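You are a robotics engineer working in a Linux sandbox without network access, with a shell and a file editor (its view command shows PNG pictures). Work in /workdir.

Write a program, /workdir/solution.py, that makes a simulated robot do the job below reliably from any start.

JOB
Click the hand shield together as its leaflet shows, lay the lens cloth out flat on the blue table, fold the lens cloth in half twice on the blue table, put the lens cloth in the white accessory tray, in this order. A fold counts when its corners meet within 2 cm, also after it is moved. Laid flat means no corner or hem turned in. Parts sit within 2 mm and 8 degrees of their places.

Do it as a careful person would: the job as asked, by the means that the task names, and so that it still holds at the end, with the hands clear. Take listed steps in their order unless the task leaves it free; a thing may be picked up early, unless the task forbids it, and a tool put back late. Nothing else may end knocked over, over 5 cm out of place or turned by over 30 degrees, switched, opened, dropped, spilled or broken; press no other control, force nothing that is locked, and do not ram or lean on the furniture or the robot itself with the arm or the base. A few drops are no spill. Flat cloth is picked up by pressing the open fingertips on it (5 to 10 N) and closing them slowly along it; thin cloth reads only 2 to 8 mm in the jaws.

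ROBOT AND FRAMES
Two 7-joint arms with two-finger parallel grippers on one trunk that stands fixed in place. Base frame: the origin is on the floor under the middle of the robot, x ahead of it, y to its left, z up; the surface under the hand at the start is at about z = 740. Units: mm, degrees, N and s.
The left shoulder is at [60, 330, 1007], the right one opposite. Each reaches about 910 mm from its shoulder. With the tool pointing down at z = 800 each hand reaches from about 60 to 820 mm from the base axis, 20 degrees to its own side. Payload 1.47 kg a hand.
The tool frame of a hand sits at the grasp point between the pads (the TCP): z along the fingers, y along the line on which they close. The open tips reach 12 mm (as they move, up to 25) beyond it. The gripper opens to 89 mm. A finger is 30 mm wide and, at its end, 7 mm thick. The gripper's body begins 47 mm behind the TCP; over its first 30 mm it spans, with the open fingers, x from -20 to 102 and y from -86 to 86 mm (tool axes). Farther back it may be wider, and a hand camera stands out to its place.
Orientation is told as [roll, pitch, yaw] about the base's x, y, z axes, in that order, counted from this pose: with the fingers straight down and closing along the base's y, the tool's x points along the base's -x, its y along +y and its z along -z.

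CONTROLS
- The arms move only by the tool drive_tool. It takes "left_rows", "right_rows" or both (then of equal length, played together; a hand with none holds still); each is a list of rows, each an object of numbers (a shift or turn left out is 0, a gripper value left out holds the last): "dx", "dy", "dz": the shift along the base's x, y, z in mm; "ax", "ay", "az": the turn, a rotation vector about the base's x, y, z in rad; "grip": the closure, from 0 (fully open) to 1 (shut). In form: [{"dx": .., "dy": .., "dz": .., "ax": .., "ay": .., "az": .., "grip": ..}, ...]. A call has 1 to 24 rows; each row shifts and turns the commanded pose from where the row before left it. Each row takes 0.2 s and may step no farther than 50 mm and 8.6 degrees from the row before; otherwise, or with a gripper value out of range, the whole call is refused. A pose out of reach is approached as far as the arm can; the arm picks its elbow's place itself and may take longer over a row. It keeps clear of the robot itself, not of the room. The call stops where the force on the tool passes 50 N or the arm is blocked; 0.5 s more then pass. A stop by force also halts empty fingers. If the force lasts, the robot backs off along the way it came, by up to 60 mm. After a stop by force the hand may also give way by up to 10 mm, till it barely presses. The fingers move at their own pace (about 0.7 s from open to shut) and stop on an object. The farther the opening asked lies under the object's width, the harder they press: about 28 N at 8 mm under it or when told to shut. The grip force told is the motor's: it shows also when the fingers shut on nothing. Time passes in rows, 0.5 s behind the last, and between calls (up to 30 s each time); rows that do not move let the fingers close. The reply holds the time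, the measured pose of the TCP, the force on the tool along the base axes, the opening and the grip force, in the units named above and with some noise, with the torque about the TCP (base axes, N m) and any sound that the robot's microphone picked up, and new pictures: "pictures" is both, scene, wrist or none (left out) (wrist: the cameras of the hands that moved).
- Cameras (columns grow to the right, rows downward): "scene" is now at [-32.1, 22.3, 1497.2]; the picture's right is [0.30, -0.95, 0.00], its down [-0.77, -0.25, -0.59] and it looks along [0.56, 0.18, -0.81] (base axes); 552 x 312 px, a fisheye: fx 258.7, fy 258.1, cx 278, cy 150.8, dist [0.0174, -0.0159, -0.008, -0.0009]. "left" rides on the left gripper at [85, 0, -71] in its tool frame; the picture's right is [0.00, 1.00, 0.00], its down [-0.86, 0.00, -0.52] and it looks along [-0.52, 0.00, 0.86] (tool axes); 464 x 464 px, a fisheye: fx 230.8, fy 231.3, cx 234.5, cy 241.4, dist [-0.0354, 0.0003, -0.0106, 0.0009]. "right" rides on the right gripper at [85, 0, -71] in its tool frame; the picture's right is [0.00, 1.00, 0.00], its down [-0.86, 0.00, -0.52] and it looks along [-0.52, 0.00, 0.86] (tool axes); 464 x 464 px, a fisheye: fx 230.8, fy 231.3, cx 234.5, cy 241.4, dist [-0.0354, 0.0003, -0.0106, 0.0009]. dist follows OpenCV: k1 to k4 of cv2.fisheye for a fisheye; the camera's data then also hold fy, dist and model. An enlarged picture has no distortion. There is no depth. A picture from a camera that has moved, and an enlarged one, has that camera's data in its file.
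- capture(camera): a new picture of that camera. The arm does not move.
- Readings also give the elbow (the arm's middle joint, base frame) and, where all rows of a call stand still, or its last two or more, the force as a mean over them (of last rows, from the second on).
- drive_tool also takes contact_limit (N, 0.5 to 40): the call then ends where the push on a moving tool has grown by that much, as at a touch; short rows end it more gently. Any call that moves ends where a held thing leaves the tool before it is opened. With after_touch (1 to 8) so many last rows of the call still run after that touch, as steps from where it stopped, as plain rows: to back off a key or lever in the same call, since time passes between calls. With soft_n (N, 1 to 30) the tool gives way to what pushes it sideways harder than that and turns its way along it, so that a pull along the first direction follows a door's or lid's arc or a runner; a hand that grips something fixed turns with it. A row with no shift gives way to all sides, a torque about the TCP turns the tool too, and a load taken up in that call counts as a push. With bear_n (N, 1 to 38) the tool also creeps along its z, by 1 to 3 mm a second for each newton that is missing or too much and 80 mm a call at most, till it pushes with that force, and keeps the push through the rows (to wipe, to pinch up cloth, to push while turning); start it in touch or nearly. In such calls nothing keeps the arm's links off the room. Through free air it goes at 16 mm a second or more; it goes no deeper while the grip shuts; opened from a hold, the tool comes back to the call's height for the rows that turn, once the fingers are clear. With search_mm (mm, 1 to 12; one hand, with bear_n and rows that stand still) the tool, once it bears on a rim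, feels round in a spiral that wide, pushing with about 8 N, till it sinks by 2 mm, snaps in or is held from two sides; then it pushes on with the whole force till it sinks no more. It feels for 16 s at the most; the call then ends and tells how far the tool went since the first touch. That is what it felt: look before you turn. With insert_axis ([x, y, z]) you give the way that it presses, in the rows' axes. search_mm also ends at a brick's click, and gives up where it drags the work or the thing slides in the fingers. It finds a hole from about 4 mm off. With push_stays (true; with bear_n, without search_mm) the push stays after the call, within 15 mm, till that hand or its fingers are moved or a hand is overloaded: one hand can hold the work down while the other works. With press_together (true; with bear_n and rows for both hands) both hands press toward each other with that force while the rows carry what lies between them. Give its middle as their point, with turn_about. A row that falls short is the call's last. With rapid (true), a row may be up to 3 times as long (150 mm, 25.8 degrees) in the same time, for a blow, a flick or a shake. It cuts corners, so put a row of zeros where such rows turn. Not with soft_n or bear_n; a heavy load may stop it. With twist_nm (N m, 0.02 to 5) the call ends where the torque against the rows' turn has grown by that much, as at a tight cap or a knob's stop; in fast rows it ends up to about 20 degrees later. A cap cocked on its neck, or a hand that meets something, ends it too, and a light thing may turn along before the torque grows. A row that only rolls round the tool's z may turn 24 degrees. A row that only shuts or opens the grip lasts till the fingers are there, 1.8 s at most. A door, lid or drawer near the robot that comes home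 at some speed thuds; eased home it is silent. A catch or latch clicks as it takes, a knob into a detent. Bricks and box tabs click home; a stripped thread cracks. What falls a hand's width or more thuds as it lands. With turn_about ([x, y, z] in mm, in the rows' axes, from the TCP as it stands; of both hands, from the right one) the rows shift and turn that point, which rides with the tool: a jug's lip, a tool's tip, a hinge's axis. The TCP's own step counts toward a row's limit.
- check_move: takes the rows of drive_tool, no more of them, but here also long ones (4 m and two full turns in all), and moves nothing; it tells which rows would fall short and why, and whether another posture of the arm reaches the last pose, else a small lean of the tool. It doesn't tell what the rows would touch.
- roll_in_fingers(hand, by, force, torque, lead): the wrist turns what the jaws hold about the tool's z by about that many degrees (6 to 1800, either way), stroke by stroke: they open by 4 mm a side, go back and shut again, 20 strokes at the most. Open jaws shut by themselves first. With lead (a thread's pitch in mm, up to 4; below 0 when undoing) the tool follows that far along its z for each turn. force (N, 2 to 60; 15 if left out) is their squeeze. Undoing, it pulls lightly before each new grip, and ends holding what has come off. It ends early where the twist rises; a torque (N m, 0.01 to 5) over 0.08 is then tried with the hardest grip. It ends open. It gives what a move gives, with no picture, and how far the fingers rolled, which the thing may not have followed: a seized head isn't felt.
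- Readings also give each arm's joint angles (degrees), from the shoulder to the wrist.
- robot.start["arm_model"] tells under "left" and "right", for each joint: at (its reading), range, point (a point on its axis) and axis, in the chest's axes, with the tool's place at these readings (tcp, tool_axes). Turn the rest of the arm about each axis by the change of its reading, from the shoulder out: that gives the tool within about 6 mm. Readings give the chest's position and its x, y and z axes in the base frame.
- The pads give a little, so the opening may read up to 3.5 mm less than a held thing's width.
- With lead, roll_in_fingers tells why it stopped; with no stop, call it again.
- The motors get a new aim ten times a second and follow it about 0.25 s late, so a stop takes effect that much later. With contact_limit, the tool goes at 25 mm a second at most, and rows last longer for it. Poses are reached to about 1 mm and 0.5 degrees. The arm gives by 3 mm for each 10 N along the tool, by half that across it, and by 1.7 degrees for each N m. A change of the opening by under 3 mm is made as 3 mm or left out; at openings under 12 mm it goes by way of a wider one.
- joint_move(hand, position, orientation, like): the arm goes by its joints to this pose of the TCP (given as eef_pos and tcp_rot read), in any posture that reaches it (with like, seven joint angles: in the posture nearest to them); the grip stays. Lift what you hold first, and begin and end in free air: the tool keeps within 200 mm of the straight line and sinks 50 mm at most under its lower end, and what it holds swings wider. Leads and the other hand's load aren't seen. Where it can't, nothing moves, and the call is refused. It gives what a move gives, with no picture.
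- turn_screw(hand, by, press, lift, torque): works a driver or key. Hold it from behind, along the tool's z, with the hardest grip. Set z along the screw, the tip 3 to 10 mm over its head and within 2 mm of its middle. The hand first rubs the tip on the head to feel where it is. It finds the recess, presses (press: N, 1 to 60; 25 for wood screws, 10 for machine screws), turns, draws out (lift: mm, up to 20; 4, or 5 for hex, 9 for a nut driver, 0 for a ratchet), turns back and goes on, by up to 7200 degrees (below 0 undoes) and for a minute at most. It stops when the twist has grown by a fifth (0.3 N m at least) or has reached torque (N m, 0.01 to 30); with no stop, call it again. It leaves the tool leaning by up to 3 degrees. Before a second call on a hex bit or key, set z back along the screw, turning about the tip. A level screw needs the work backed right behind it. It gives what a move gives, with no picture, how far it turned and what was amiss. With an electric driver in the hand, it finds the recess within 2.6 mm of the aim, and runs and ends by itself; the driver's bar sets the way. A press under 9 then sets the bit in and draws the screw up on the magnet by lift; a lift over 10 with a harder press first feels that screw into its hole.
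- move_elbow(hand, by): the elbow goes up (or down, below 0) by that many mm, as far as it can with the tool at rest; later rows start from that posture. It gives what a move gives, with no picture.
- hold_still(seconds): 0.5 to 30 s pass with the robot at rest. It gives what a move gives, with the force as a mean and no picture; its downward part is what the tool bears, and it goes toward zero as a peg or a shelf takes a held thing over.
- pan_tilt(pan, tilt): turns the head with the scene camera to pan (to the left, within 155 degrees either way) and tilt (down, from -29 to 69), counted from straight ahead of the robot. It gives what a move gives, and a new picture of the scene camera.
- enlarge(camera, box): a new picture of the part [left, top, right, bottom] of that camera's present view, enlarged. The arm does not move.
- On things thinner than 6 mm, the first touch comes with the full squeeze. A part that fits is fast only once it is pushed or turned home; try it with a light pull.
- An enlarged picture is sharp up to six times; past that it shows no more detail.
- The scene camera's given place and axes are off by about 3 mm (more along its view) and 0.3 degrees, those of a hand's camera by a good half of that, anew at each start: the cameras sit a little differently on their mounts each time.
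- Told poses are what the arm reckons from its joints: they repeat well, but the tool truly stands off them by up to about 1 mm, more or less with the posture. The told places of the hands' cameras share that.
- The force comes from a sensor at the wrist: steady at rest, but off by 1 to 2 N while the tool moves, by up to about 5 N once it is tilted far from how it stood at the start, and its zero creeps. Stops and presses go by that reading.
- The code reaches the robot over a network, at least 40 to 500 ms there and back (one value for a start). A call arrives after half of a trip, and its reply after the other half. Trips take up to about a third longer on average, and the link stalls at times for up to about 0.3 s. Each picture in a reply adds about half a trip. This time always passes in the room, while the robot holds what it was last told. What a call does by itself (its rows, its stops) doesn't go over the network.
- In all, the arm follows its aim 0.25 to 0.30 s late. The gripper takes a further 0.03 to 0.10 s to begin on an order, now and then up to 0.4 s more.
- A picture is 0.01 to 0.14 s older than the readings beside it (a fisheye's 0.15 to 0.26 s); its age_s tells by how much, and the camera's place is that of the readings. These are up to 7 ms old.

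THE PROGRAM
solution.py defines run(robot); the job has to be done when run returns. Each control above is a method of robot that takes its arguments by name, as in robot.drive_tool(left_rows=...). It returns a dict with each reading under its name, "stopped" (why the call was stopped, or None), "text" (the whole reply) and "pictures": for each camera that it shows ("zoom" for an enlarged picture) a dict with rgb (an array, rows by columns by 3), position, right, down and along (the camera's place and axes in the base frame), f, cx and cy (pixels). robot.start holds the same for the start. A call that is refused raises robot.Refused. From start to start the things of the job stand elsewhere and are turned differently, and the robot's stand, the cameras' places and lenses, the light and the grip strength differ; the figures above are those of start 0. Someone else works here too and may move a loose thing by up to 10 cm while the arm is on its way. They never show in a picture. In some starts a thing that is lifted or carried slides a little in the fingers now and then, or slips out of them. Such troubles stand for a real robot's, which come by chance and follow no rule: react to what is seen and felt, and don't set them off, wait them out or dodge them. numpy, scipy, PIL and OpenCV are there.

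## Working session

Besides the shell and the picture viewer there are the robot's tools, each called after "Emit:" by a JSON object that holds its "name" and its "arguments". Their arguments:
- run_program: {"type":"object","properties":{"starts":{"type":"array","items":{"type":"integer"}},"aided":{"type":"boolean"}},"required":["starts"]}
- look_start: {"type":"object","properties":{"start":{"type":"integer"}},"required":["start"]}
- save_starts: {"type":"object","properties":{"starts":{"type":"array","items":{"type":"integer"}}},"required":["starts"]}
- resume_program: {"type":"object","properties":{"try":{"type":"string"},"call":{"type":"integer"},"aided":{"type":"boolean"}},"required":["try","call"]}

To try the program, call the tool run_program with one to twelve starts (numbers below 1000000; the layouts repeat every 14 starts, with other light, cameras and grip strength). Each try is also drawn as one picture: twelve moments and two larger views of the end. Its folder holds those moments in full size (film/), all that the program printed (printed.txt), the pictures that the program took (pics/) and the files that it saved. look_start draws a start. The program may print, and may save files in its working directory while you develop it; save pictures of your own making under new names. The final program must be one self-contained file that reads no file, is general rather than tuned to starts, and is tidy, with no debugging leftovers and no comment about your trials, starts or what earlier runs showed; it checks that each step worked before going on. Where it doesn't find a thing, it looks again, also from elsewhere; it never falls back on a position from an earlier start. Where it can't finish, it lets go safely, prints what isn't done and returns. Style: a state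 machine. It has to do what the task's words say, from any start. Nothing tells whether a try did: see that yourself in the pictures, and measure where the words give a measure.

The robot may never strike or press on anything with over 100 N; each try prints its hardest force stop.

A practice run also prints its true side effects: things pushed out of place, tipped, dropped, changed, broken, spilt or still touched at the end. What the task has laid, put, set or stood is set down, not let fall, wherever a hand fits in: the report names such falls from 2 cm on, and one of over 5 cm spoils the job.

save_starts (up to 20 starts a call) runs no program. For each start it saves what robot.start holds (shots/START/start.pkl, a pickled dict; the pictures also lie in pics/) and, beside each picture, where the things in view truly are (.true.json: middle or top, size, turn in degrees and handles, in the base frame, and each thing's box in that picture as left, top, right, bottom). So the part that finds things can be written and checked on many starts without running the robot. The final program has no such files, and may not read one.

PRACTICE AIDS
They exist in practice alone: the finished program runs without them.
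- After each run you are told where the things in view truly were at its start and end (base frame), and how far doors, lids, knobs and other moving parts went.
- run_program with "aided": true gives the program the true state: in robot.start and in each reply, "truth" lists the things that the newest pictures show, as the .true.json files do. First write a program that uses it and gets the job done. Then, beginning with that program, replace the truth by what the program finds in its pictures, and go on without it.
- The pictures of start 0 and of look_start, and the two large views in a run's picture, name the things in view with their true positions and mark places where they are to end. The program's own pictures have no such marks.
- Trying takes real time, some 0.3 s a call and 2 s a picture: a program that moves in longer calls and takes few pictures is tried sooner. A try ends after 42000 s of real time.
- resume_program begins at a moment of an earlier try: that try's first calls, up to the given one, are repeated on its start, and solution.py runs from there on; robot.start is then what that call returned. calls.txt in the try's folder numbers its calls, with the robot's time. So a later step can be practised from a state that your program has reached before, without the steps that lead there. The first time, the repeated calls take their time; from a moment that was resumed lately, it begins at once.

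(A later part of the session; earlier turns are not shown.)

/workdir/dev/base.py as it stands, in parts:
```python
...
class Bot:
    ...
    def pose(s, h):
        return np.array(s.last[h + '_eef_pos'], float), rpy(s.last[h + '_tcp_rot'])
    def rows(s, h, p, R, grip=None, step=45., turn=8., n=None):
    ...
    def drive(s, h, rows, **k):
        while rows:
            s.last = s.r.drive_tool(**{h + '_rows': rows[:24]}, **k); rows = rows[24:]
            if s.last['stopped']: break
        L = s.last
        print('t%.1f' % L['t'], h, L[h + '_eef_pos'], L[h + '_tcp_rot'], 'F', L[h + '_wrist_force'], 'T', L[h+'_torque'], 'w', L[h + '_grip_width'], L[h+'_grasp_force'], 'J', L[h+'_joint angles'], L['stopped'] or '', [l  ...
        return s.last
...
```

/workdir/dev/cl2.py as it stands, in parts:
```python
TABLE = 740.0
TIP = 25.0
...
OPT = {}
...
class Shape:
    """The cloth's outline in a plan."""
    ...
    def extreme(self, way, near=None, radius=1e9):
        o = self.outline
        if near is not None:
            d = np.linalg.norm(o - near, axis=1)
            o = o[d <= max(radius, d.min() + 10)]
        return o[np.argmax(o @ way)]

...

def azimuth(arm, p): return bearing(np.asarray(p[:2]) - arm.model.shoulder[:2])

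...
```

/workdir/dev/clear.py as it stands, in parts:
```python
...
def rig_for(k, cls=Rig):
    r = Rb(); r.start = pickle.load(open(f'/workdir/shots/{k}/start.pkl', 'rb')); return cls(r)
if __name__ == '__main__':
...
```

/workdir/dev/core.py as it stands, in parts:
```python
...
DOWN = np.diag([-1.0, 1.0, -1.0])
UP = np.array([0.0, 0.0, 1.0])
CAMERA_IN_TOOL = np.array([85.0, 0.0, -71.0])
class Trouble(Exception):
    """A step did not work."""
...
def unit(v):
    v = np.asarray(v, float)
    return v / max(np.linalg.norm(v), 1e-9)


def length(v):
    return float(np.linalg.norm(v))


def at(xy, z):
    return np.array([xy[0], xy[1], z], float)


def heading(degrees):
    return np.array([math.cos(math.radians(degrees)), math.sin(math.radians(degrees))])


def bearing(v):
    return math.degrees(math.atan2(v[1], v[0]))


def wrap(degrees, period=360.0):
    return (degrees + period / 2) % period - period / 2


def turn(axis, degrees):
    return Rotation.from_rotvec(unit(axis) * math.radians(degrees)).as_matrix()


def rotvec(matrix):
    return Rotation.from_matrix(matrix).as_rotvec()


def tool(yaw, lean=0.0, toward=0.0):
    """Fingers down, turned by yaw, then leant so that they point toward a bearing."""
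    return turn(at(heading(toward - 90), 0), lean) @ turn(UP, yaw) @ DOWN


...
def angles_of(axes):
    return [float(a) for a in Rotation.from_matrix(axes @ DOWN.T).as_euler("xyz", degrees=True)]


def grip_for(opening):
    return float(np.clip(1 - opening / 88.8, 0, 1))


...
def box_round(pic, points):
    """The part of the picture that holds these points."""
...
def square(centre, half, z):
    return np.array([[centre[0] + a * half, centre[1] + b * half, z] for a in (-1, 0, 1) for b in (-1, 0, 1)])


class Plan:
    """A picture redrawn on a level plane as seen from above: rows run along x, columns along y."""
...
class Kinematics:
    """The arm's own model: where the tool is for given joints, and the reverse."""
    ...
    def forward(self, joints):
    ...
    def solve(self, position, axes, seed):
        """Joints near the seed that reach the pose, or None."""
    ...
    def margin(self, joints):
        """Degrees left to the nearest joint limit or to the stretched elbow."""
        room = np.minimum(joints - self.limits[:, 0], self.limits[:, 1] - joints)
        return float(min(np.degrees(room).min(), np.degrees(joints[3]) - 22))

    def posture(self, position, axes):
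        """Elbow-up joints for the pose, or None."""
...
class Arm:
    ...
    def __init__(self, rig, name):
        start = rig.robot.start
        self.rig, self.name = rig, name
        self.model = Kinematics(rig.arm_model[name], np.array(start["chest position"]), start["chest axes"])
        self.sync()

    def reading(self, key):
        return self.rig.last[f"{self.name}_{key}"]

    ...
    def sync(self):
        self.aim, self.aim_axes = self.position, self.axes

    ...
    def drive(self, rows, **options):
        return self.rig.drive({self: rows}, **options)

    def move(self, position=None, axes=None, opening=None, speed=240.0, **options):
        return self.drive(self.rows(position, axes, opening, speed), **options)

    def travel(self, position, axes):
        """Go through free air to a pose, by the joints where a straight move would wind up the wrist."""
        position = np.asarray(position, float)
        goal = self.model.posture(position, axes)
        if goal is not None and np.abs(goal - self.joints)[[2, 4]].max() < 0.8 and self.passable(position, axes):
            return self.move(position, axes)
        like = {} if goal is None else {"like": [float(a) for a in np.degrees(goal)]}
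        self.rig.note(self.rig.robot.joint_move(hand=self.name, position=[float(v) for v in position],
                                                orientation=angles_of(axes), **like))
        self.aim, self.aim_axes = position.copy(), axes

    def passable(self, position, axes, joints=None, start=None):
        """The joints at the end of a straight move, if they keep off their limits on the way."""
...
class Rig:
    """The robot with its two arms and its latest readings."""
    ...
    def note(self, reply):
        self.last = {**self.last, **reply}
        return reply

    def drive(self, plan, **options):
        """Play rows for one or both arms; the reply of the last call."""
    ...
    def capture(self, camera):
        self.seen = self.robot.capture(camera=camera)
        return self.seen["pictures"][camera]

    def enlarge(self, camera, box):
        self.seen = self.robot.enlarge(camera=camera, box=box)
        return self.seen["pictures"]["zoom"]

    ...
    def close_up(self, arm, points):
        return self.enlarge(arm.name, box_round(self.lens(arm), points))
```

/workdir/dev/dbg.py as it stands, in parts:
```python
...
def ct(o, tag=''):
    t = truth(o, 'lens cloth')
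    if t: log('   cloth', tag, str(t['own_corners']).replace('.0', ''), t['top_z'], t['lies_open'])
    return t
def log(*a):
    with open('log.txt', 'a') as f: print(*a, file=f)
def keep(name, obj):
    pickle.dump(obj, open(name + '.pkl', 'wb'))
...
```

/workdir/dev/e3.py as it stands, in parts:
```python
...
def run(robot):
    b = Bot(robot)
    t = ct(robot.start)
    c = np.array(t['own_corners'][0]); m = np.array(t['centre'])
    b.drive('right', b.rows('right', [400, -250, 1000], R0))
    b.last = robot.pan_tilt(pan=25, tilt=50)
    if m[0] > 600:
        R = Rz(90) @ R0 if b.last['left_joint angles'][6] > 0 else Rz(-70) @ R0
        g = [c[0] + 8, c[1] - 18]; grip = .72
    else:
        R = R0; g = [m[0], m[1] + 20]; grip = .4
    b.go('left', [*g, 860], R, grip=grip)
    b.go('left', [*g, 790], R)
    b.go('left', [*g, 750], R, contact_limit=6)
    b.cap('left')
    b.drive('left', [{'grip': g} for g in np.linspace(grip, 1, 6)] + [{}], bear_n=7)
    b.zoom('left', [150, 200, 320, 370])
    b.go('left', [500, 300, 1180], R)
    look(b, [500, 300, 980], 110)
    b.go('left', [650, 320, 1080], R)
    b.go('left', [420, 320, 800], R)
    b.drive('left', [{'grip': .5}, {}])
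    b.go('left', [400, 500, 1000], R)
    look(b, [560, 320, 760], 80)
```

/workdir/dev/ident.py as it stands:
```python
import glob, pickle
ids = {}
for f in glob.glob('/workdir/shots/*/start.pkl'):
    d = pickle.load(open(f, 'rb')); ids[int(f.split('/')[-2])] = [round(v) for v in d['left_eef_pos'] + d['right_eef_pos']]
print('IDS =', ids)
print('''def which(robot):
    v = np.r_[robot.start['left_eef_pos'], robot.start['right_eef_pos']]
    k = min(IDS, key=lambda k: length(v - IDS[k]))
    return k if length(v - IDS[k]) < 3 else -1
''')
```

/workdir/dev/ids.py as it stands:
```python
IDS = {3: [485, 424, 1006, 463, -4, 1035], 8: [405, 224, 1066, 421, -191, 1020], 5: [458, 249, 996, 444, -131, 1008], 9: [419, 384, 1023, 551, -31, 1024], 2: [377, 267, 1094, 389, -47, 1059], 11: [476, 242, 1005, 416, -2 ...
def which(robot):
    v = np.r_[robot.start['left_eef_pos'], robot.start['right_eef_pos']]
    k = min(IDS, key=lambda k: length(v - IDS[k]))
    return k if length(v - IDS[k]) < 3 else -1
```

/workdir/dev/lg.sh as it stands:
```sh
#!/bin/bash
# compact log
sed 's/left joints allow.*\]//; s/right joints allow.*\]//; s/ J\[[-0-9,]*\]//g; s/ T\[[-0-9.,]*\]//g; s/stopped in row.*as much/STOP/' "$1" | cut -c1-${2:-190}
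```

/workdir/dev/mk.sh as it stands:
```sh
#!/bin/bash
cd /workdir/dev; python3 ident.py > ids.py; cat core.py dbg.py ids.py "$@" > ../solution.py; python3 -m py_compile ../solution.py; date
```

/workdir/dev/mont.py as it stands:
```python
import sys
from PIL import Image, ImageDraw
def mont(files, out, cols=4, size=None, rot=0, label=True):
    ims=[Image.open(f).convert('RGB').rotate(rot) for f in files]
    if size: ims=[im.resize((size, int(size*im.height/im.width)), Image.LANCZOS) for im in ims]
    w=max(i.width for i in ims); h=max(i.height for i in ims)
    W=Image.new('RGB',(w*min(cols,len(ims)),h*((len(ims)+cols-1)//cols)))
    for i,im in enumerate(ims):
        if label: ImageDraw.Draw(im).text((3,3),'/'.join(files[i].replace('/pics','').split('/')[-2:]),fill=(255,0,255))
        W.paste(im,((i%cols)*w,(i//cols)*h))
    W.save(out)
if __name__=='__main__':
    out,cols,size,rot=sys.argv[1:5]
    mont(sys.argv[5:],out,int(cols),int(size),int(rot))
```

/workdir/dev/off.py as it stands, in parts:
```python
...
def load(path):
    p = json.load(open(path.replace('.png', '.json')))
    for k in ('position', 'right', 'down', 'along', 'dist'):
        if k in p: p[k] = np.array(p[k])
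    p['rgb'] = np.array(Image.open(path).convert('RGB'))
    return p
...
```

```bash
cd /workdir/dev; python3 - <<'EOF'
src=open('cl2.py').read()
head=src[:src.index('def azimuth')]
open('shape.py','w').write(head)
EOF
cat > cl3.py <<'EOF'

def azimuth(arm, p): return bearing(np.asarray(p[:2]) - arm.model.shoulder[:2])

def stance(tip, yaw, lean=0.0, toward=0.0):
    return np.r_[tip, yaw, lean * heading(toward)]

def wrist_distance(arm, tip, along):
    d = np.asarray(tip) - 272 * along - arm.model.shoulder
    return length(d - 76 * unit(d - along * (d @ along)))

def pose_at(arm, s):
    out, best = heading(azimuth(arm, s)), None
    for extra in range(70):
        lean = s[4:] + extra * out
        axes = tool(s[3], length(lean), bearing(lean))
        d = wrist_distance(arm, s[:3], axes[:, 2])
        if best is None or d < best[0] - 0.3: best = d, axes
        if d <= 622: break
    return s[:3] - TIP * best[1][:, 2], best[1]

def stance_of(arm, near=180.0):
    z = arm.aim_axes[:, 2]
    lean, toward = math.degrees(math.acos(min(1, -z[2]))), bearing(z)
    x = turn(at(heading(toward - 90), 0), -lean) @ arm.aim_axes[:, 0]
    return stance(arm.aim + TIP * z, near + wrap(bearing(x) + 180 - near), lean, toward)

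def tip_of(arm): return arm.aim + TIP * arm.aim_axes[:, 2]

def path_rows(paths, speed=220.0, opening=None):
    plan = {a: [] for a in paths}
    last = {a: stance_of(a, p[0][3]) for a, p in paths.items()}
    for k in range(len(next(iter(paths.values())))):
        steps = {a: p[k] - last[a] for a, p in paths.items()}
        n = max(max(math.ceil(length(d[:3]) / (0.2 * speed)), math.ceil(length(d[3:]) / 7.8), 1) for d in steps.values())
        for s in np.arange(1, n + 1) / n:
            poses = {a: pose_at(a, last[a] + s * d) for a, d in steps.items()}
            c = max(max(math.ceil(length(P - a.aim) / 49.5), math.ceil(length(rotvec(R @ a.aim_axes.T)) / 0.148), 1) for a, (P, R) in poses.items())
            for a, (P, R) in poses.items(): plan[a] += a.rows(P, R, opening, count=c)
        last = {a: p[k] for a, p in paths.items()}
    return plan

def follow(rig, paths, speed=220.0, opening=None, **options):
    return rig.drive(path_rows(paths, speed, opening), **options)

def shifted(s, dx=0.0, dy=0.0, dz=0.0):
    return s + [dx, dy, dz, 0, 0, 0]

def go(arm, s, opening=None):
    P, R = pose_at(arm, s)
    if arm.passable(P, R): arm.move(P, R, opening)
    else:
        arm.travel(P + 20 * UP, R); arm.move(P, R, opening)

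def look_down(rig, arm, xy, h=350, half=215, tag='', yaw=180):
    az = azimuth(arm, xy)
    if arm.name == 'right': yaw = 180 + az
    for lean in (6, 12, 20, 28, 36):
        R = tool(yaw, lean, yaw - 180)
        P = at(xy, TABLE + h) - R @ CAMERA_IN_TOOL + at(heading(yaw - 180) * h * math.tan(math.radians(8 - lean)) * 0.7, 0)
        if wrist_distance(arm, P + TIP * R[:, 2], R[:, 2]) <= 622: break
    if length(P - arm.aim) > 1: arm.travel(P, R)
    return see(rig, arm, xy, half, tag)

def see(rig, arm, xy, half, tag=''):
    pic = rig.close_up(arm, square(xy, half, TABLE)); t = ct(rig.seen, tag)
    OPT['n'] = OPT.get('n', 0) + 1
    keep('over_%02d_%s' % (OPT['n'], tag), (pic, t, xy, half))
    return Shape(Plan(pic, xy, half + 10, TABLE + 2, 1.0 if half > 100 else 0.5))

def peek(rig, tag, xy=None, h=150):
    pic = rig.capture('scene') if 'scene' not in rig.lenses else rig.lenses['scene']
    rig.lenses['scene'] = pic
    rig.enlarge('scene', box_round(pic, np.r_[square(xy, 180, TABLE), square(xy, 160, TABLE + h)])); ct(rig.seen, tag)

def footing(arm, contact, yaw, lean):
    """The stance in which the low edge of the fingertips stands on the contact."""
    while lean < 48 and wrist_distance(arm, at(contact, TABLE + 8) + at(13 * heading(yaw - 180), 0), tool(yaw, lean, yaw - 180)[:, 2]) > 621: lean += 1
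    return stance(at(contact, TABLE) + 13 * np.sign(lean) * tool(yaw, lean, yaw - 180)[:, 0], yaw, lean, yaw - 180)

def pinch(rig, stances, opening, force=7, lift=12):
    follow(rig, {a: [shifted(s, dz=30), shifted(s, dz=6)] for a, s in stances.items()}, opening=opening)
    rig.drive({a: [{}, {}] for a in stances}, bear_n=force)
    rig.drive({a: [{'grip': 1.0}, {}] for a in stances}, bear_n=force)
    rig.drive({a: [{'grip': 1.0, 'dz': 3.0}] + [{'dz': lift / 2}] * 2 for a in stances})
    for a, s in stances.items():
        a.sync(); log('GRIP', a.name, np.round(s), opening, '->', a.opening, a.reading('grasp_force'))

def unpinch(rig, stances, opening):
    follow(rig, {a: [shifted(s, dz=3)] for a, s in stances.items()}, speed=80)
    rig.drive({a: [{}, {'grip': grip_for(opening)}, {}] for a in stances}, bear_n=3)
    rig.drive({a: a.rows(a.aim + 35 * UP) for a in stances})

def let_go(rig, arms, opening=26, back=70):
    rig.drive({a: a.rows(opening=opening) + [{}] + a.rows(a.aim - 30 * a.aim_axes[:, 2], speed=80) + a.rows(a.aim + (back - 30) * UP) for a in arms})

def move_tray(rig, centre, yaw, to, to_yaw):
    L = rig.left
    g = lambda c, a: np.asarray(c[:2]) - 107.5 * heading(a)
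    L.travel(at(g(centre, yaw), 880), tool(yaw + 90))
    L.drive(L.rows(at(g(centre, yaw), 778), opening=34) + L.rows(opening=0))
    L.drive(L.rows(at(g(to, to_yaw), 778), tool(to_yaw + 90), speed=120) + L.rows(opening=34) + L.rows(at(g(to, to_yaw), 860)))

def corners_of(shape):
    return [shape.extreme(heading(a)) for a in (-135, 135, 45, -45)]

class Cloth:
    def __init__(self, rig, x0, y0):
        self.rig, self.o = rig, np.array([x0, y0])
        self.L, self.R = rig.left, rig.right
        self.az = azimuth(self.R, self.o + [60, 60])

    def p(self, x, y, z=None):
        return self.o + [x, y] if z is None else at(self.o + [x, y], TABLE + z)

    def survey(self, tag):
        return look_down(self.rig, self.L, self.p(170, 195), tag=tag)

    def holding(self):
        if min(self.L.opening, self.R.opening) < 0.5: raise Trouble('slipped')

    def park_right(self):
        s = stance_of(self.R, 220)
        follow(self.rig, {self.R: [shifted(s, dz=max(0, TABLE + 130 - s[2])), stance(self.p(10, -230, 250), 225)]})

    def take(self, stances, opening):
        follow(self.rig, {a: [shifted(s, dz=110)] for a, s in stances.items()})
        for attempt in range(3):
            pinch(self.rig, stances, opening + 6 * attempt)
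            stances = {a: s for a, s in stances.items() if a.opening < 1.2}
            if not stances: return
        raise Trouble('pinch')

    def fold_one(self, c):
        rig, L, R = self.rig, self.L, self.R
        near = OPT['stagger'] / 2
        a, b = (c[0] + c[3]) / 2 - near * unit(c[3] - c[0]), (c[1] + c[2]) / 2 - near * unit(c[2] - c[1])
        w = unit(b - a); yaw = bearing(w) + 180
        self.take({R: footing(R, a + 8 * w, yaw, 15), L: footing(L, b - 8 * w, yaw, -12)}, OPT['open1'])
        sr, sl = stance_of(R, 270), stance_of(L, 270)
        half = length(sl[:2] - sr[:2]) / 2 + 1
        middle, goal = (sl[:2] + sr[:2]) / 2, self.p(28 + half, OPT['start1'])
        def both(centre, way, z, lean=0):
            return stance(at(centre - half * heading(way), TABLE + z), way + 180, lean, 90), stance(at(centre + half * heading(way), TABLE + z), way + 180, lean, 90)
        way = bearing(w)
        pts = [(shifted(sr, dz=150), shifted(sl, dz=150))] + [both(middle + s * (goal - middle), way * (1 - s), 165, 15 * s) for s in (.2, .4, .6, .8, 1)]
        follow(rig, {R: [p[0] for p in pts], L: [p[1] for p in pts]}, speed=150)
        self.holding(); peek(rig, 'hang1', goal)
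        pts = [both(goal, 0, 140, 15), both(goal - [0, 25], 0, 118, 15), both(goal - [0, 140], 0, 13, 22)]
        follow(rig, {R: [p[0] for p in pts], L: [p[1] for p in pts]}, speed=100)
        peek(rig, 'laid1', goal - [0, 70], 50)
        let_go(rig, (L, R))

    def fold_two(self, c):
        rig, L, R = self.rig, self.L, self.R
        a, b = (c[0] + c[3]) / 2, (c[1] + c[2]) / 2
        w = unit(b - a); yaw = bearing(w) + 180
        edge = footing(L, b - OPT['inset'] * w, yaw, -OPT['lean2'])
        follow(rig, {L: [shifted(edge, dz=100)]})
        for attempt in range(OPT['tries']):
            if OPT['see']: see(rig, L, b, 60, 'E')
            pinch(rig, {L: edge}, OPT['open2'], OPT['force2'])
            if OPT['see']: rig.enlarge('left', [150, 190, 320, 360])
            if L.opening > 3.3: break
            if L.opening > 1.2: unpinch(rig, {L: shifted(edge, *(-OPT['push'] * w))}, OPT['open2'])
            follow(rig, {L: [shifted(edge, dz=100)]})
        else: raise Trouble('one layer only')
        self.take({R: footing(R, a + 9 * w, yaw, 33)}, OPT['open2'])
        sr, sl = stance_of(R, 270), stance_of(L, 270)
        side = np.array([w[1], -w[0]])
        def both(along, z, roll=0):
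            return [np.r_[at(s[:2] + along * side, TABLE + z), s[3], s[4:] + roll * side] for s in (sr, sl)]
        pts = [both(0, 165), both(35, 160)]
        follow(rig, {R: [p[0] for p in pts], L: [p[1] for p in pts]}, speed=130)
        self.holding(); peek(rig, 'hang2', a + 70 * w)
        pts = [both(35, 140, 5), both(10, 118, 10), both(-105, 14, 22)]
        follow(rig, {R: [p[0] for p in pts], L: [p[1] for p in pts]}, speed=100)
        peek(rig, 'laid2', a + 70 * w, 50)
        let_go(rig, (L, R))

    def carry(self, c, goal):
        rig, L = self.rig, self.L
        w = unit(c[2] - c[0]); yaw = bearing(w) + 180
        g = footing(L, c[0] + 26 * w, yaw, 8)
        self.take({L: g}, 36)
        s = stance_of(L, 225); top = at(c[0] + 80 * w, TABLE + 215)
        follow(rig, {L: [stance(top, s[3]), stance(at(goal + 85 * w, TABLE + 215), s[3])]}, speed=130)
        peek(rig, 'carried', goal, 220)
        follow(rig, {L: [stance(at(goal + 85 * w, TABLE + 180), s[3]), stance(at(goal - 80 * w, TABLE + 15), s[3])]}, speed=100)
        unpinch(rig, {L: footing(L, goal - 85 * w, yaw, 8)}, 36)
        L.move(L.aim + 60 * UP)
EOF
cat > fake.py <<'EOF'
import sys, pickle; sys.path.insert(0,'/workdir'); sys.path.insert(0,'/workdir/dev')
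import numpy as np, solution as S, clear
from core import *
S.log = lambda *a: None; S.peek = lambda *a, **k: None; S.Rig.note = S._note
class Fake:
    """Kinematic stand-in: reports reach, joint margins and clearance between the arms."""
    class Refused(Exception): pass
    def __init__(self, k, grip=4.2):
        self.start = pickle.load(open(f'/workdir/shots/{k}/start.pkl', 'rb')); self.s = dict(self.start); self.grip = grip
        self.m = {h: Kinematics(self.start['arm_model'][h], np.array(self.start['chest position']), self.start['chest axes']) for h in ('left', 'right')}
        self.J = {h: np.radians(self.start[h + '_joint angles']) for h in self.m}; self.pose = {h: self.m[h].forward(self.J[h])[:2] for h in self.m}; self.t = 0; self.quiet = False
    def reply(self):
        for h in self.m:
            self.s[h + '_eef_pos'] = list(self.pose[h][0]); self.s[h + '_tcp_rot'] = angles_of(self.pose[h][1]); self.s[h + '_joint angles'] = list(np.degrees(self.J[h]))
        return dict(self.s, stopped=None, text='')
    def joint_move(self, hand, position, orientation, like=None):
        R = Rotation.from_euler('xyz', orientation, degrees=True).as_matrix() @ DOWN
        self.pose[hand] = np.array(position), R; self.J[hand] = self.m[hand].posture(*self.pose[hand]); self.t += 3
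        print('  joint_move', hand, np.round(position)); return self.reply()
    def drive_tool(self, left_rows=None, right_rows=None, **o):
        rows = {h: r for h, r in (('left', left_rows), ('right', right_rows)) if r}; worst = {h: 999 for h in rows}; g = (999,); low = {h: 999 for h in rows}
        for i in range(len(next(iter(rows.values())))):
            self.t += .2
            for h, r in rows.items():
                r = r[i]; d = np.array([r.get(k, 0) for k in ('dx', 'dy', 'dz', 'ax', 'ay', 'az')], float)
                assert length(d[:3]) <= 50 and length(d[3:]) <= .1501, d
                P, R = self.pose[h]; self.pose[h] = P + d[:3], Rotation.from_rotvec(d[3:]).as_matrix() @ R
                if 'grip' in r: self.s[h + '_grip_width'] = max(self.grip, 88.8 * (1 - r['grip']))
                j = self.m[h].solve(*self.pose[h], self.J[h])
                if j is None: worst[h] = -999
                else: self.J[h] = j; worst[h] = min(worst[h], self.m[h].margin(j))
            g = min(g, clear.gap(self.m['left'], self.J['left'], self.m['right'], self.J['right']))
        if 'bear_n' in o:
            for h in rows:
                P, R = self.pose[h]; self.pose[h] = P - UP * (P[2] + 25 * R[2, 2] - 13 * abs(R[2, 0]) - 740), R
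        self.t += .7
        if not self.quiet and 'bear_n' not in o: print('  t%.0f' % self.t, ' '.join('%s %s lean %d margin %d J%s' % (h[0], np.round(self.pose[h][0] + 25 * self.pose[h][1][:, 2] - self.o).astype(int), np.degrees(np.arccos(min(1, -self.pose[h][1][2, 2]))), worst[h], np.degrees(self.J[h])[[2, 4, 5, 6]].astype(int)) for h in rows), 'gap', g)
        return self.reply()
ZONES = {0: (320, 322.5), 1: (370, 172.5), 7: (370, 122.5)}
def make(k):
    f = Fake(k); f.o = np.r_[ZONES[k], 740]; rig = S.Rig(f); rig.note(f.reply()); rig.left.sync(); rig.right.sync()
    return f, rig, S.Cloth(rig, *ZONES[k])
EOF
cat > e8.py <<'EOF'
def run(robot):
    rig = Rig(robot); C = Cloth(rig, 370, 172.5)
    OPT.update(stagger=0, open1=42, start1=205, inset=6, lean2=18, tries=3, see=True, open2=42, force2=7, push=12)
    C.park_right()
    C.fold_one(corners_of(C.survey('flat'))); C.park_right()
    C.fold_two(corners_of(C.survey('fold1'))); C.park_right()
    C.carry(corners_of(C.survey('fold2')), C.p(200, 260))
    C.survey('carried')
EOF
./mk.sh shape.py cl3.py e8.py
cat > t1.py <<'EOF'
from fake import *
for k in (0, 7):
    f, rig, C = make(k); print('layout', k)
    S.OPT.update(stagger=0, open1=42, start1=190, inset=6, lean2=18, tries=3, see=False, open2=42, force2=7, push=12)
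    C.park_right(); S.go(C.L, S.stance(C.p(100, 195, 260), 180))
    C.fold_one([C.p(25, 35), C.p(25, 325), C.p(315, 325), C.p(315, 35)]); C.park_right(); S.go(C.L, S.stance(C.p(100, 195, 260), 180))
    print('fold 2'); C.fold_two([C.p(7, 30), C.p(7, 175), C.p(297, 175), C.p(297, 30)]); C.park_right()
EOF
python3 t1.py
```

```text
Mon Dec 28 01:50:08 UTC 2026
layout 0
  t5 r [  10 -230  250] lean 0 margin 30 J[16 -1 71 13] gap (171, 5, 5)
  t10 l [100 195 260] lean 0 margin 24 J[ -7  -2  72 -25] gap (173, 5, 5)
  t13 l [170 304 113] lean 11 margin 59 J[-14  16  64  41] r [170  53 119] lean 42 margin 40 J[ 30   5  27 -48] gap (214, 3, 5)
  t14 l [170 304   9] lean 11 margin 74 J[-12  20  51  37] r [170  53  15] lean 42 margin 37 J[ 31   5  20 -54] gap (212, 3, 5)
  t17 l [170 304  18] lean 11 margin 74 J[-12  20  52  37] r [170  53  24] lean 42 margin 37 J[ 31   5  21 -53] gap (212, 3, 5)
  t23 l [282 190 165] lean 14 margin 74 J[ -2 -16  57  -4] r [ 28 190 165] lean 57 margin 33 J[ 5 16  3 53] gap (68, 0, 3)
  t27 l [282  50  13] lean 21 margin 70 J[ -2 -29  45  25] r [28 50 13] lean 21 margin 33 J[ 0 16 34 54] gap (48, 2, 4)
  t29 l [282  39  81] lean 21 margin 71 J[  0 -27  53  22] r [28 39 81] lean 21 margin 47 J[-1 15 39 54] gap (35, 2, 4)
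  t31 r [  10 -230  250] lean 0 margin 49 J[-2  0 71 12] gap (3, 2, 4)
  t33 l [100 195 260] lean 0 margin 55 J[-13  -3  72 -24] gap (106, 3, 5)
fold 2
  t36 l [152 157 104] lean 17 margin 56 J[-12  20  58  49] gap (190, 1, 4)
  t38 l [152 157  10] lean 17 margin 54 J[-10  27  46  41] gap (178, 1, 4)
  t41 l [152 157  19] lean 17 margin 54 J[-10  26  47  42] gap (178, 1, 4)
  t43 r [152  50 118] lean 35 margin 37 J[ 12  17  36 -49] gap (56, 3, 5)
  t45 r [152  50  14] lean 35 margin 36 J[ 14  18  27 -53] gap (66, 4, 5)
  t48 r [152  50  23] lean 35 margin 35 J[ 14  18  28 -53] gap (66, 4, 5)
  t51 l [187 157 160] lean 17 margin 54 J[-12  19  67  53] r [187  50 160] lean 40 margin 33 J[ 13  18  36 -51] gap (67, 4, 5)
  t53 l [ 47 157  14] lean 28 margin 24 J[-17  61  31  -3] r [47 50 14] lean 42 margin 35 J[-11  15  -5 -30] gap (62, 4, 5)
  t55 l [ 36 166  80] lean 28 margin 22 J[-19  38  39  15] r [36 32 76] lean 42 margin 63 J[-14  15  -2 -30] gap (62, 4, 5)
  t58 r [  10 -230  250] lean 0 margin 72 J[-39   3  71   9] gap (91, 4, 5)
layout 7
  t5 r [  10 -230  250] lean 0 margin 35 J[-25  -8  71  -2] gap (94, 5, 5)
  t10 l [100 195 260] lean 0 margin 29 J[-8 -2 71  3] gap (105, 5, 5)
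  t13 l [170 304 113] lean 11 margin 58 J[-17  18  56  61] r [170  56 113] lean 14 margin 52 J[-17  28  56 -61] gap (153, 4, 5)
  t14 l [170 304   9] lean 11 margin 61 J[-14  26  42  54] r [170  56   9] lean 14 margin 54 J[-15  31  45 -65] gap (153, 4, 5)
  t17 l [170 304  18] lean 11 margin 61 J[-15  25  43  54] r [170  56  18] lean 14 margin 54 J[-15  31  46 -65] gap (153, 4, 5)
  t22 l [279 190 165] lean 14 margin 61 J[ -5 -13  67  12] r [ 28 190 165] lean 14 margin 39 J[-32  34  64  45] gap (-16, 2, 4)
  t25 l [279  50  13] lean 21 margin 58 J[ -4 -19  62  32] r [28 50 13] lean 21 margin 42 J[-22  56  29   9] gap (-12, 2, 4)
  t27 l [279  39  81] lean 21 margin 54 J[ -3 -18  70  31] r [28 39 81] lean 21 margin 67 J[-28  46  34  17] gap (41, 2, 4)
  t30 r [  10 -230  250] lean 0 margin 54 J[-39 -15  72   3] gap (21, 2, 4)
  t32 l [100 195 260] lean 0 margin 59 J[-8 -2 71  3] gap (117, 3, 5)
fold 2
  t35 l [152 157 104] lean 17 margin 53 J[-9 25 49 71] gap (255, 5, 5)
  t36 l [152 157  10] lean 17 margin 52 J[-6 34 37 61] gap (281, 3, 5)
  t40 l [152 157  19] lean 17 margin 52 J[-7 33 38 62] gap (281, 3, 5)
  t42 r [152  50 117] lean 32 margin 56 J[-35  65  49 -90] gap (65, 3, 5)
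  t43 r [152  50  13] lean 32 margin 70 J[ -29   76   43 -100] gap (60, 4, 5)
  t47 r [152  50  22] lean 32 margin 69 J[-29  75  43 -99] gap (60, 4, 5)
  t49 l [187 157 160] lean 17 margin 52 J[-10  22  59  75] r [187  50 160] lean 32 margin 61 J[-37  62  56 -85] gap (60, 4, 5)
  t52 l [ 47 157  14] lean 28 margin 23 J[-6 99 13  2] r [47 50 14] lean 39 margin 32 J[ -28  125   10 -142] gap (56, 4, 5)
  t54 l [ 36 166  80] lean 28 margin 12 J[-4 55 16 43] r [36 34 77] lean 39 margin 31 J[ -23  110    3 -133] gap (56, 4, 5)
  t56 r [  10 -230  250] lean 0 margin 43 J[-45 -19  73   6] gap (84, 4, 5)
```

```bash
cd /workdir/dev; python3 - <<'EOF'
s=open('cl3.py').read()
s=s.replace("""        def both(centre, way, z, lean=0):
            return stance(at(centre - half * heading(way), TABLE + z), way + 180, lean, 90), stance(at(centre + half * heading(way), TABLE + z), way + 180, lean, 90)""",
"""        def both(centre, way, z, lean, right):
            return stance(at(centre - half * heading(way), TABLE + z), way + 180, right, 90), stance(at(centre + half * heading(way), TABLE + z), way + 180, lean, 90)""")
s=s.replace("way * (1 - s), 165, 15 * s) for s in (.2, .4, .6, .8, 1)]","way * (1 - s), 165, 10 * s, 25 + 17 * s) for s in (.2, .4, .6, .8, 1)]")
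s=s.replace("[both(goal, 0, 140, 15), both(goal - [0, 25], 0, 118, 15), both(goal - [0, 140], 0, 13, 22)]","[both(goal, 0, 140, 10, 42), both(goal - [0, 25], 0, 118, 12, 40), both(goal - [0, 140], 0, 13, 22, 26)]")
s=s.replace("""[shifted(s, dz=max(0, TABLE + 130 - s[2])), stance(self.p(10, -230, 250), 225)]""","""[shifted(s, dy=-25, dz=max(0, TABLE + 115 - s[2])), stance(self.p(10, -150, 150), s[3], 15, 90), stance(self.p(10, -230, 250), 225)]""")
s=s.replace("""            return [np.r_[at(s[:2] + along * side, TABLE + z), s[3], s[4:] + roll * side] for s in (sr, sl)]""","""            return [np.r_[at(s[:2] + along * side, TABLE + z), s[3], s[4:] + roll * side] for s in (sr, sl)]""")
s=s.replace("""[both(35, 140, 5), both(10, 118, 10), both(-105, 14, 22)]""","""[both(45, 140), both(20, 118), both(-95, 16)]""").replace("both(35, 160)","both(45, 160)")
s=s.replace("""        peek(rig, 'laid2', a + 70 * w, 50)
        let_go(rig, (L, R))""","""        peek(rig, 'laid2', a + 70 * w, 50)
        rig.drive({h: h.rows(opening=26) + [{}] + h.rows(h.aim - at(40 * side, 0), speed=80) + h.rows(h.aim + 70 * UP) for h in (L, R)})""")
open('cl3.py','w').write(s)
EOF
./mk.sh shape.py cl3.py e8.py; python3 t1.py | grep -v "^  t1[0-9] "; sed -n 84,90p ../runs/011_start1/calls.txt
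```

```text
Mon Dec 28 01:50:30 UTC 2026
layout 0
  t6 r [  10 -221  239] lean 1 margin 28 J[ 9  0 68 -2] gap (160, 5, 5)
  t7 r [  10 -230  250] lean 0 margin 76 J[ 8  0 71 12] gap (166, 5, 5)
  t20 l [170 304  18] lean 11 margin 74 J[-12  20  52  37] r [170  53  24] lean 42 margin 36 J[ 26  13  21 -58] gap (212, 3, 5)
  t24 l [282 190 165] lean 9 margin 74 J[ -1 -10  59  -9] r [ 28 190 165] lean 60 margin 32 J[17 33  5 30] gap (75, 0, 3)
  t28 l [282  50  13] lean 21 margin 70 J[ -2 -29  45  25] r [28 50 13] lean 25 margin 31 J[-3 27 28 45] gap (65, 2, 4)
  t29 l [282  39  81] lean 21 margin 71 J[ -1 -26  53  22] r [28 37 80] lean 25 margin 52 J[-5 26 33 46] gap (48, 2, 4)
  t33 r [  10 -230  250] lean 0 margin 64 J[-12   1  71  11] gap (41, 2, 4)
  t35 l [100 195 260] lean 0 margin 55 J[-13  -3  72 -24] gap (106, 3, 5)
fold 2
  t38 l [152 157 104] lean 17 margin 56 J[-13  20  58  49] gap (190, 1, 4)
  t39 l [152 157  10] lean 17 margin 54 J[-11  27  46  41] gap (177, 1, 4)
  t43 l [152 157  19] lean 17 margin 54 J[-11  27  47  42] gap (177, 1, 4)
  t45 r [152  50 118] lean 35 margin 37 J[  4  27  37 -53] gap (55, 3, 5)
  t46 r [152  50  14] lean 35 margin 35 J[  7  29  29 -58] gap (66, 4, 5)
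  t50 r [152  50  23] lean 35 margin 35 J[  6  29  30 -58] gap (66, 4, 5)
  t52 l [197 157 160] lean 17 margin 54 J[-12  19  68  54] r [197  50 160] lean 42 margin 33 J[  6  29  35 -57] gap (67, 4, 5)
  t55 l [ 57 157  16] lean 17 margin 37 J[-15  25  42  36] r [57 50 16] lean 35 margin 33 J[  9  33  16 -58] gap (67, 4, 5)
  t57 l [ 17 157  86] lean 17 margin 30 J[-17  13  53  43] r [17 50 86] lean 35 margin 57 J[  5  32  18 -52] gap (67, 4, 5)
  t60 r [  10 -230  250] lean 0 margin 66 J[-13   1  71  11] gap (97, 4, 5)
layout 7
  t6 r [  10 -226  244] lean 0 margin 34 J[-28  -8  69  -9] gap (77, 5, 5)
  t6 r [  10 -230  250] lean 0 margin 54 J[-27  -9  71  -2] gap (97, 5, 5)
  t24 l [279 190 165] lean 9 margin 61 J[-4 -8 66  8] r [ 28 190 165] lean 41 margin 47 J[-17  63  31  11] gap (99, 1, 3)
  t27 l [279  50  13] lean 21 margin 58 J[ -5 -18  62  32] r [28 50 13] lean 25 margin 68 J[-18  63  26   1] gap (66, 2, 4)
  t29 l [279  39  81] lean 21 margin 54 J[ -4 -17  70  30] r [28 37 80] lean 25 margin 64 J[-24  53  30  10] gap (58, 2, 4)
  t32 r [  10 -230  250] lean 0 margin 42 J[-36 -13  72   1] gap (62, 2, 4)
  t34 l [100 195 260] lean 0 margin 59 J[-9 -2 71  3] gap (117, 3, 5)
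fold 2
  t37 l [152 157 104] lean 17 margin 53 J[-10  25  49  70] gap (255, 5, 5)
  t39 l [152 157  10] lean 17 margin 52 J[-7 34 37 61] gap (280, 3, 5)
  t42 l [152 157  19] lean 17 margin 52 J[-8 33 38 62] gap (281, 3, 5)
  t44 r [152  50 117] lean 32 margin 56 J[-32  63  47 -89] gap (65, 3, 5)
  t46 r [152  50  13] lean 32 margin 70 J[-26  73  41 -99] gap (60, 4, 5)
  t49 r [152  50  22] lean 32 margin 70 J[-26  73  42 -99] gap (60, 4, 5)
  t51 l [197 157 160] lean 17 margin 52 J[-11  23  60  75] r [197  50 160] lean 32 margin 59 J[-33  59  56 -84] gap (60, 4, 5)
  t54 l [ 57 157  16] lean 17 margin 32 J[-8 36 32 58] r [57 50 16] lean 32 margin 60 J[ -24   79   32 -104] gap (60, 4, 5)
  t56 l [ 17 157  86] lean 17 margin 24 J[-9 23 43 71] r [17 50 86] lean 32 margin 62 J[-27  69  29 -92] gap (60, 4, 5)
  t60 r [  10 -230  250] lean 0 margin 42 J[-28  -9  71  -1] gap (90, 4, 5)
84 148.8 s drive_tool
85 149.9 s drive_tool
86 151.8 s drive_tool
87 153.8 s drive_tool
88 153.9 s enlarge
89 155.5 s drive_tool
90 157.3 s drive_tool
```

Emit:
{"name": "resume_program", "arguments": {"try": "011_start1", "call": 88, "aided": true}}

```text
start 1: the program ran to its end; ended at 256 s after 62 calls; force stops 0; side effects: hs tray was pushed out of place; picture: runs/012_start1/film.png
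truly, at the start (base frame, mm): clear cover glass middle [690.0, -138.0, 759.0], turned -90.0 degrees; dark green filter glass middle [610.0, -138.0, 759.0], turned -90.0 degrees; clear cover glass middle [530.0, -138.0, 759.0], turned -90.0 degrees; yellow glass retainer middle [432.0, -171.0, 756.0], turned -151.0 degrees; black shield grip middle [434.0, 55.0, 771.0], turned 0.0 degrees; lens cloth middle [617.0, 288.0, 759.0], its own corners [[638.0, 390.0, 741.0], [673.0, 302.0, 743.0], [537.0, 215.0, 741.0], [530.0, 226.0, 741.0]], 24% lying open; blue table top [720.0, 340.0, 740.0], turned -90.0 degrees; white accessory tray top [570.0, 580.0, 744.0], turned -77.0 degrees; short kitting board middle [570.0, -20.0, 749.0], turned -90.0 degrees; shield leaflet middle [858.0, 281.0, 873.0], turned -88.0 degrees; white accessory tray middle [570.0, 580.0, 755.0], turned -77.0 degrees; hand shield middle [604.0, 58.0, 766.0], turned -90.0 degrees
truly, at the end (base frame, mm): clear cover glass middle [690.0, -138.0, 759.0], turned -90.0 degrees; dark green filter glass middle [610.0, -138.0, 759.0], turned -90.0 degrees; clear cover glass middle [530.0, -138.0, 759.0], turned -90.0 degrees; yellow glass retainer middle [432.0, -171.0, 756.0], turned -151.0 degrees; black shield grip middle [434.0, 55.0, 771.0], turned 0.0 degrees; lens cloth middle [559.0, 413.0, 749.0], its own corners [[651.0, 452.0, 745.0], [648.0, 452.0, 742.0], [624.0, 454.0, 741.0], [633.0, 464.0, 742.0]], 22% lying open; blue table top [720.0, 340.0, 740.0], turned -90.0 degrees; white accessory tray top [570.0, 675.0, 744.0], turned -89.0 degrees; short kitting board middle [570.0, -20.0, 749.0], turned -90.0 degrees; hand shield middle [604.0, 58.0, 766.0], turned -90.0 degrees;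 white accessory tray middle [570.0, 675.0, 755.0], turned -89.0 degrees; shield leaflet middle [858.0, 281.0, 873.0], turned -88.0 degrees
```

```bash
cd /workdir/dev; ./lg.sh ../runs/012_start1/log.txt 200 | grep -v "^t[0-9.]* *$"; ls ../runs/012_start1/pics | tail -22; python3 mont.py ../pics/m.png 5 330 0 $(ls ../runs/012_start1/pics/*zoom*.png | tail -15)
```

```text
t156.1 l [480.8,367.1,1009.9] [-0.1,6.2,-179.9] F[-0.2,0.5,0.3] w31.5/0.1 r [380.3,-58.3,1015.2] [0.2,0.0,-135.1] F[-0.2,0.2,-0.3] w31.9/0.0  
t156.8 l [471.7,367.5,1010.7] [-0.1,5.7,-180.0] F[0.3,0.6,0.1] w31.5/0.0  
   cloth flat [[685, 487, 741], [669, 194, 742], [383, 219, 741], [395, 506, 749]] 749.0 0.97
t160.2 l [539.3,483.3,876.5] [-0.2,-12.3,-92.7] F[0.0,0.1,0.1] w31.5/0.0 r [527.5,226.6,877.0] [-0.1,14.8,-92.4] F[-0.3,-0.1,-0.1] w31.9/0.0  
t161.5 l [538.4,482.7,772.8] [-0.2,-12.3,-92.8] F[-0.1,0.5,-0.2] w41.6/0.1 r [527.7,227.1,773.3] [0.2,14.9,-92.3] F[-0.3,0.1,-0.1] w42.0/0.1  
t162.5 l [539.1,481.8,767.7] [-0.2,-12.3,-92.8] F[0.3,0.3,1.0] w41.6/0.0 r [528.3,228.5,768.2] [0.2,14.9,-92.3] F[0.0,-0.2,0.2] w42.0/0.1  
t164.7 l [539.6,481.8,768.2] [0.2,-11.8,-92.8] F[-0.3,0.6,6.9] w2.1/28.0 r [528.3,230.2,768.7] [0.4,15.0,-92.3] F[-1.1,-1.1,6.4] w2.1/27.6  
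t165.9 l [538.7,480.6,779.3] [0.0,-12.1,-92.8] F[0.1,0.4,0.2] w2.1/27.7 r [527.0,229.0,776.9] [0.2,14.9,-92.3] F[-0.2,0.1,-0.4] w2.1/27.6  
GRIP right [528. 234. 743. 267.   1.  15.] 42 -> 2.1 27.6
GRIP left [539. 477. 743. 267.  -1. -12.] 42 -> 2.1 27.7
t170.6 l [640.0,373.5,929.3] [-10.2,-0.1,-179.6] F[-0.4,0.4,0.3] w2.1/27.4 r [398.5,361.4,924.8] [-42.1,0.1,-179.9] F[0.0,0.2,-0.2] w2.1/28.2  
   cloth hang1 [[661, 364, 776], [370, 351, 776], [370, 379, 782], [660, 371, 774]] 920.0 0.11
t174.5 l [640.1,228.7,776.2] [-21.8,0.2,-179.6] F[-0.6,0.6,0.4] w2.1/27.6 r [398.2,227.1,776.0] [-26.2,-0.1,180.0] F[0.3,0.0,1.7] w2.1/27.8  
   cloth laid1 [[664, 362, 741], [365, 366, 741], [372, 361, 742], [664, 370, 742]] 769.0 0.48
t177.1 l [640.2,218.1,843.8] [-21.9,0.0,-179.7] F[-0.3,0.5,0.2] w26.0/0.1 r [398.5,214.0,842.6] [-26.1,-0.1,180.0] F[-0.2,0.2,-0.5] w26.0/0.0  
t180.3 r [379.8,-57.8,1015.2] [-0.2,0.2,-135.1] F[-0.2,0.0,-0.5] w26.0/0.0  
t182.8 l [471.2,368.3,1011.2] [-0.3,6.0,-179.8] F[0.2,0.1,0.0] w26.0/0.0  
   cloth fold1 [[664, 361, 741], [366, 366, 741], [373, 362, 742], [664, 369, 743]] 754.0 0.51
t185.9 l [518.9,358.9,868.0] [-0.1,-18.2,-90.2] F[-0.1,0.3,0.5] w26.0/0.1  
   cloth E [[664, 361, 741], [366, 366, 741], [373, 362, 742], [664, 369, 743]] 754.0 0.51
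t187.2 l [518.2,358.6,774.8] [-0.2,-18.2,-90.0] F[0.1,0.5,0.4] w42.0/0.2  
t188.1 l [518.3,356.8,769.1] [-0.2,-18.2,-90.0] F[0.1,0.9,1.0] w42.0/0.0  
t190.5 l [519.4,356.4,769.4] [0.0,-17.9,-90.1] F[-0.7,0.0,6.2] w3.6/27.6  
t191.7 l [518.1,356.0,780.9] [-0.2,-18.0,-90.0] F[0.0,0.5,-0.1] w3.2/28.2  
GRIP left [518. 350. 744. 270.  -0. -18.] 42 -> 3.2 28.2
t192.5 l [517.7,346.0,771.3] [-0.2,-18.0,-90.5] F[0.0,0.8,0.2] w3.2/28.1  
t194.1 l [517.6,345.5,770.2] [-0.2,-18.0,-90.5] F[-0.1,0.5,0.4] w42.4/0.1  
t194.9 l [517.4,345.4,804.7] [-0.2,-17.9,-90.5] F[-0.4,0.3,0.0] w42.4/0.0  
t195.8 l [517.7,358.1,867.6] [0.2,-18.1,-90.6] F[0.3,0.6,0.1] w42.4/0.0  
   cloth E [[659, 362, 742], [383, 370, 741], [388, 364, 742], [659, 365, 744]] 756.0 0.48
t197.1 l [518.4,358.1,772.8] [0.1,-18.2,-90.7] F[0.2,0.4,0.4] w42.4/0.1  
t198.1 l [518.2,355.7,768.2] [0.1,-18.1,-90.7] F[0.0,0.6,0.5] w42.4/0.0  
t203.8 l [520.7,355.2,768.6] [0.4,-18.0,-90.7] F[-0.1,0.7,7.4] w4.4/5.8  
t205.0 l [518.4,355.2,780.3] [0.4,-17.9,-90.8] F[-0.1,0.5,0.2] w4.4/5.2  
GRIP left [518. 350. 744. 270.  -0. -18.] 42 -> 4.4 5.2
t207.6 r [516.7,233.2,878.1] [-0.3,32.7,-90.8] F[-0.5,-0.1,-0.4] w26.0/0.1  
t208.8 r [517.2,234.1,774.4] [-0.2,32.9,-90.9] F[-0.4,0.1,-0.1] w42.0/0.0  
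t209.8 r [516.5,237.0,769.7] [-0.2,32.8,-90.8] F[-0.2,-0.2,0.4] w42.0/0.0  
t215.5 r [517.7,242.2,770.1] [0.1,33.2,-90.4] F[-0.9,-0.8,7.9] w4.0/5.4  
t217.5 r [516.8,240.2,779.3] [0.1,33.2,-90.4] F[-0.2,0.0,0.0] w3.2/2.5  
GRIP right [517. 247. 747. 270.   0.  33.] 42 -> 3.2 2.5
t220.4 l [562.5,354.6,923.3] [0.4,-18.0,-90.7] F[-0.1,0.5,0.2] w4.4/5.3 r [561.5,240.7,920.6] [0.0,33.2,-90.4] F[-0.2,-0.2,-0.4] w2.5/27.7  
   cloth hang2 [[559, 360, 761], [559, 354, 761], [546, 355, 777], [566, 360, 769]] 913.0 0.08
t224.1 l [423.2,355.1,779.0] [0.4,-18.0,-90.8] F[-0.2,0.2,0.5] w4.4/4.8 r [421.8,240.6,776.9] [0.1,33.2,-90.4] F[-0.3,-0.3,1.5] w2.5/27.9  
   cloth laid2 [[556, 350, 743], [553, 346, 741], [528, 355, 741], [553, 351, 744]] 769.0 0.23
t227.1 l [383.1,356.0,848.8] [0.4,-18.0,-90.8] F[-0.2,0.3,0.2] w26.4/0.1 r [383.0,241.0,845.9] [0.1,33.2,-90.4] F[-0.4,-0.2,-0.1] w25.6/0.0  
t230.4 r [380.3,-57.6,1014.1] [0.0,-0.1,-135.2] F[-0.2,-0.4,-0.2] w25.6/0.0  
t234.1 l [470.6,366.5,1009.4] [0.0,5.8,-179.7] F[-0.1,0.6,0.3] w26.4/0.2  
   cloth fold2 [[555, 350, 744], [553, 346, 741], [528, 355, 741], [547, 353, 745]] 760.0 0.26
t236.8 l [424.9,241.4,876.5] [0.2,7.9,-139.7] F[0.0,0.7,0.2] w26.4/0.2  
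t238.1 l [424.7,241.3,771.6] [-0.2,7.7,-139.7] F[-0.1,0.4,0.5] w36.5/0.1  
t239.1 l [425.7,241.1,767.7] [-0.1,7.7,-139.7] F[-0.3,0.4,2.4] w36.5/0.1  
t240.4 l [427.0,241.7,768.1] [0.0,7.8,-139.7] F[-0.3,1.1,6.5] w1.5/27.9  
t241.6 l [425.2,241.5,781.0] [-0.1,7.7,-139.7] F[0.0,0.4,0.1] w1.5/27.8  
GRIP left [429. 245. 742. 220.   6.   5.] 36 -> 1.5 27.8
t246.1 l [635.2,487.9,980.1] [0.1,0.0,-139.7] F[0.2,0.4,-0.1] w1.5/27.5  
   cloth carried [[682, 511, 800], [638, 494, 776], [617, 487, 781], [682, 514, 812]] 962.0 0.12
t249.6 l [509.2,382.7,779.4] [0.1,0.1,-139.7] F[0.1,0.5,0.5] w1.5/27.8  
t250.6 l [513.4,385.8,769.7] [0.1,7.7,-139.8] F[-0.6,-0.2,2.4] w1.5/27.7  
t252.1 l [513.5,385.4,769.2] [-0.2,8.1,-139.8] F[0.3,0.4,1.8] w35.5/0.0  
t252.9 l [513.2,385.4,803.6] [0.1,8.2,-139.7] F[0.1,0.6,0.0] w35.5/0.0  
t253.9 l [512.8,384.8,863.4] [0.0,8.2,-139.8] F[-0.1,0.5,-0.2] w35.5/0.1  
t255.4 l [471.2,367.0,1009.7] [0.0,6.0,179.9] F[-0.2,0.2,0.0] w35.5/0.1  
   cloth carried [[651, 452, 745], [648, 452, 742], [624, 454, 741], [633, 464, 742]] 774.0 0.22
127_zoom.json
127_zoom.png
132_zoom.json
132_zoom.png
134_zoom.json
134_zoom.png
140_zoom.json
140_zoom.png
145_zoom.json
145_zoom.png
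151_zoom.json
151_zoom.png
159_zoom.json
159_zoom.png
161_zoom.json
161_zoom.png
166_zoom.json
166_zoom.png
174_zoom.json
174_zoom.png
182_zoom.json
182_zoom.png
```

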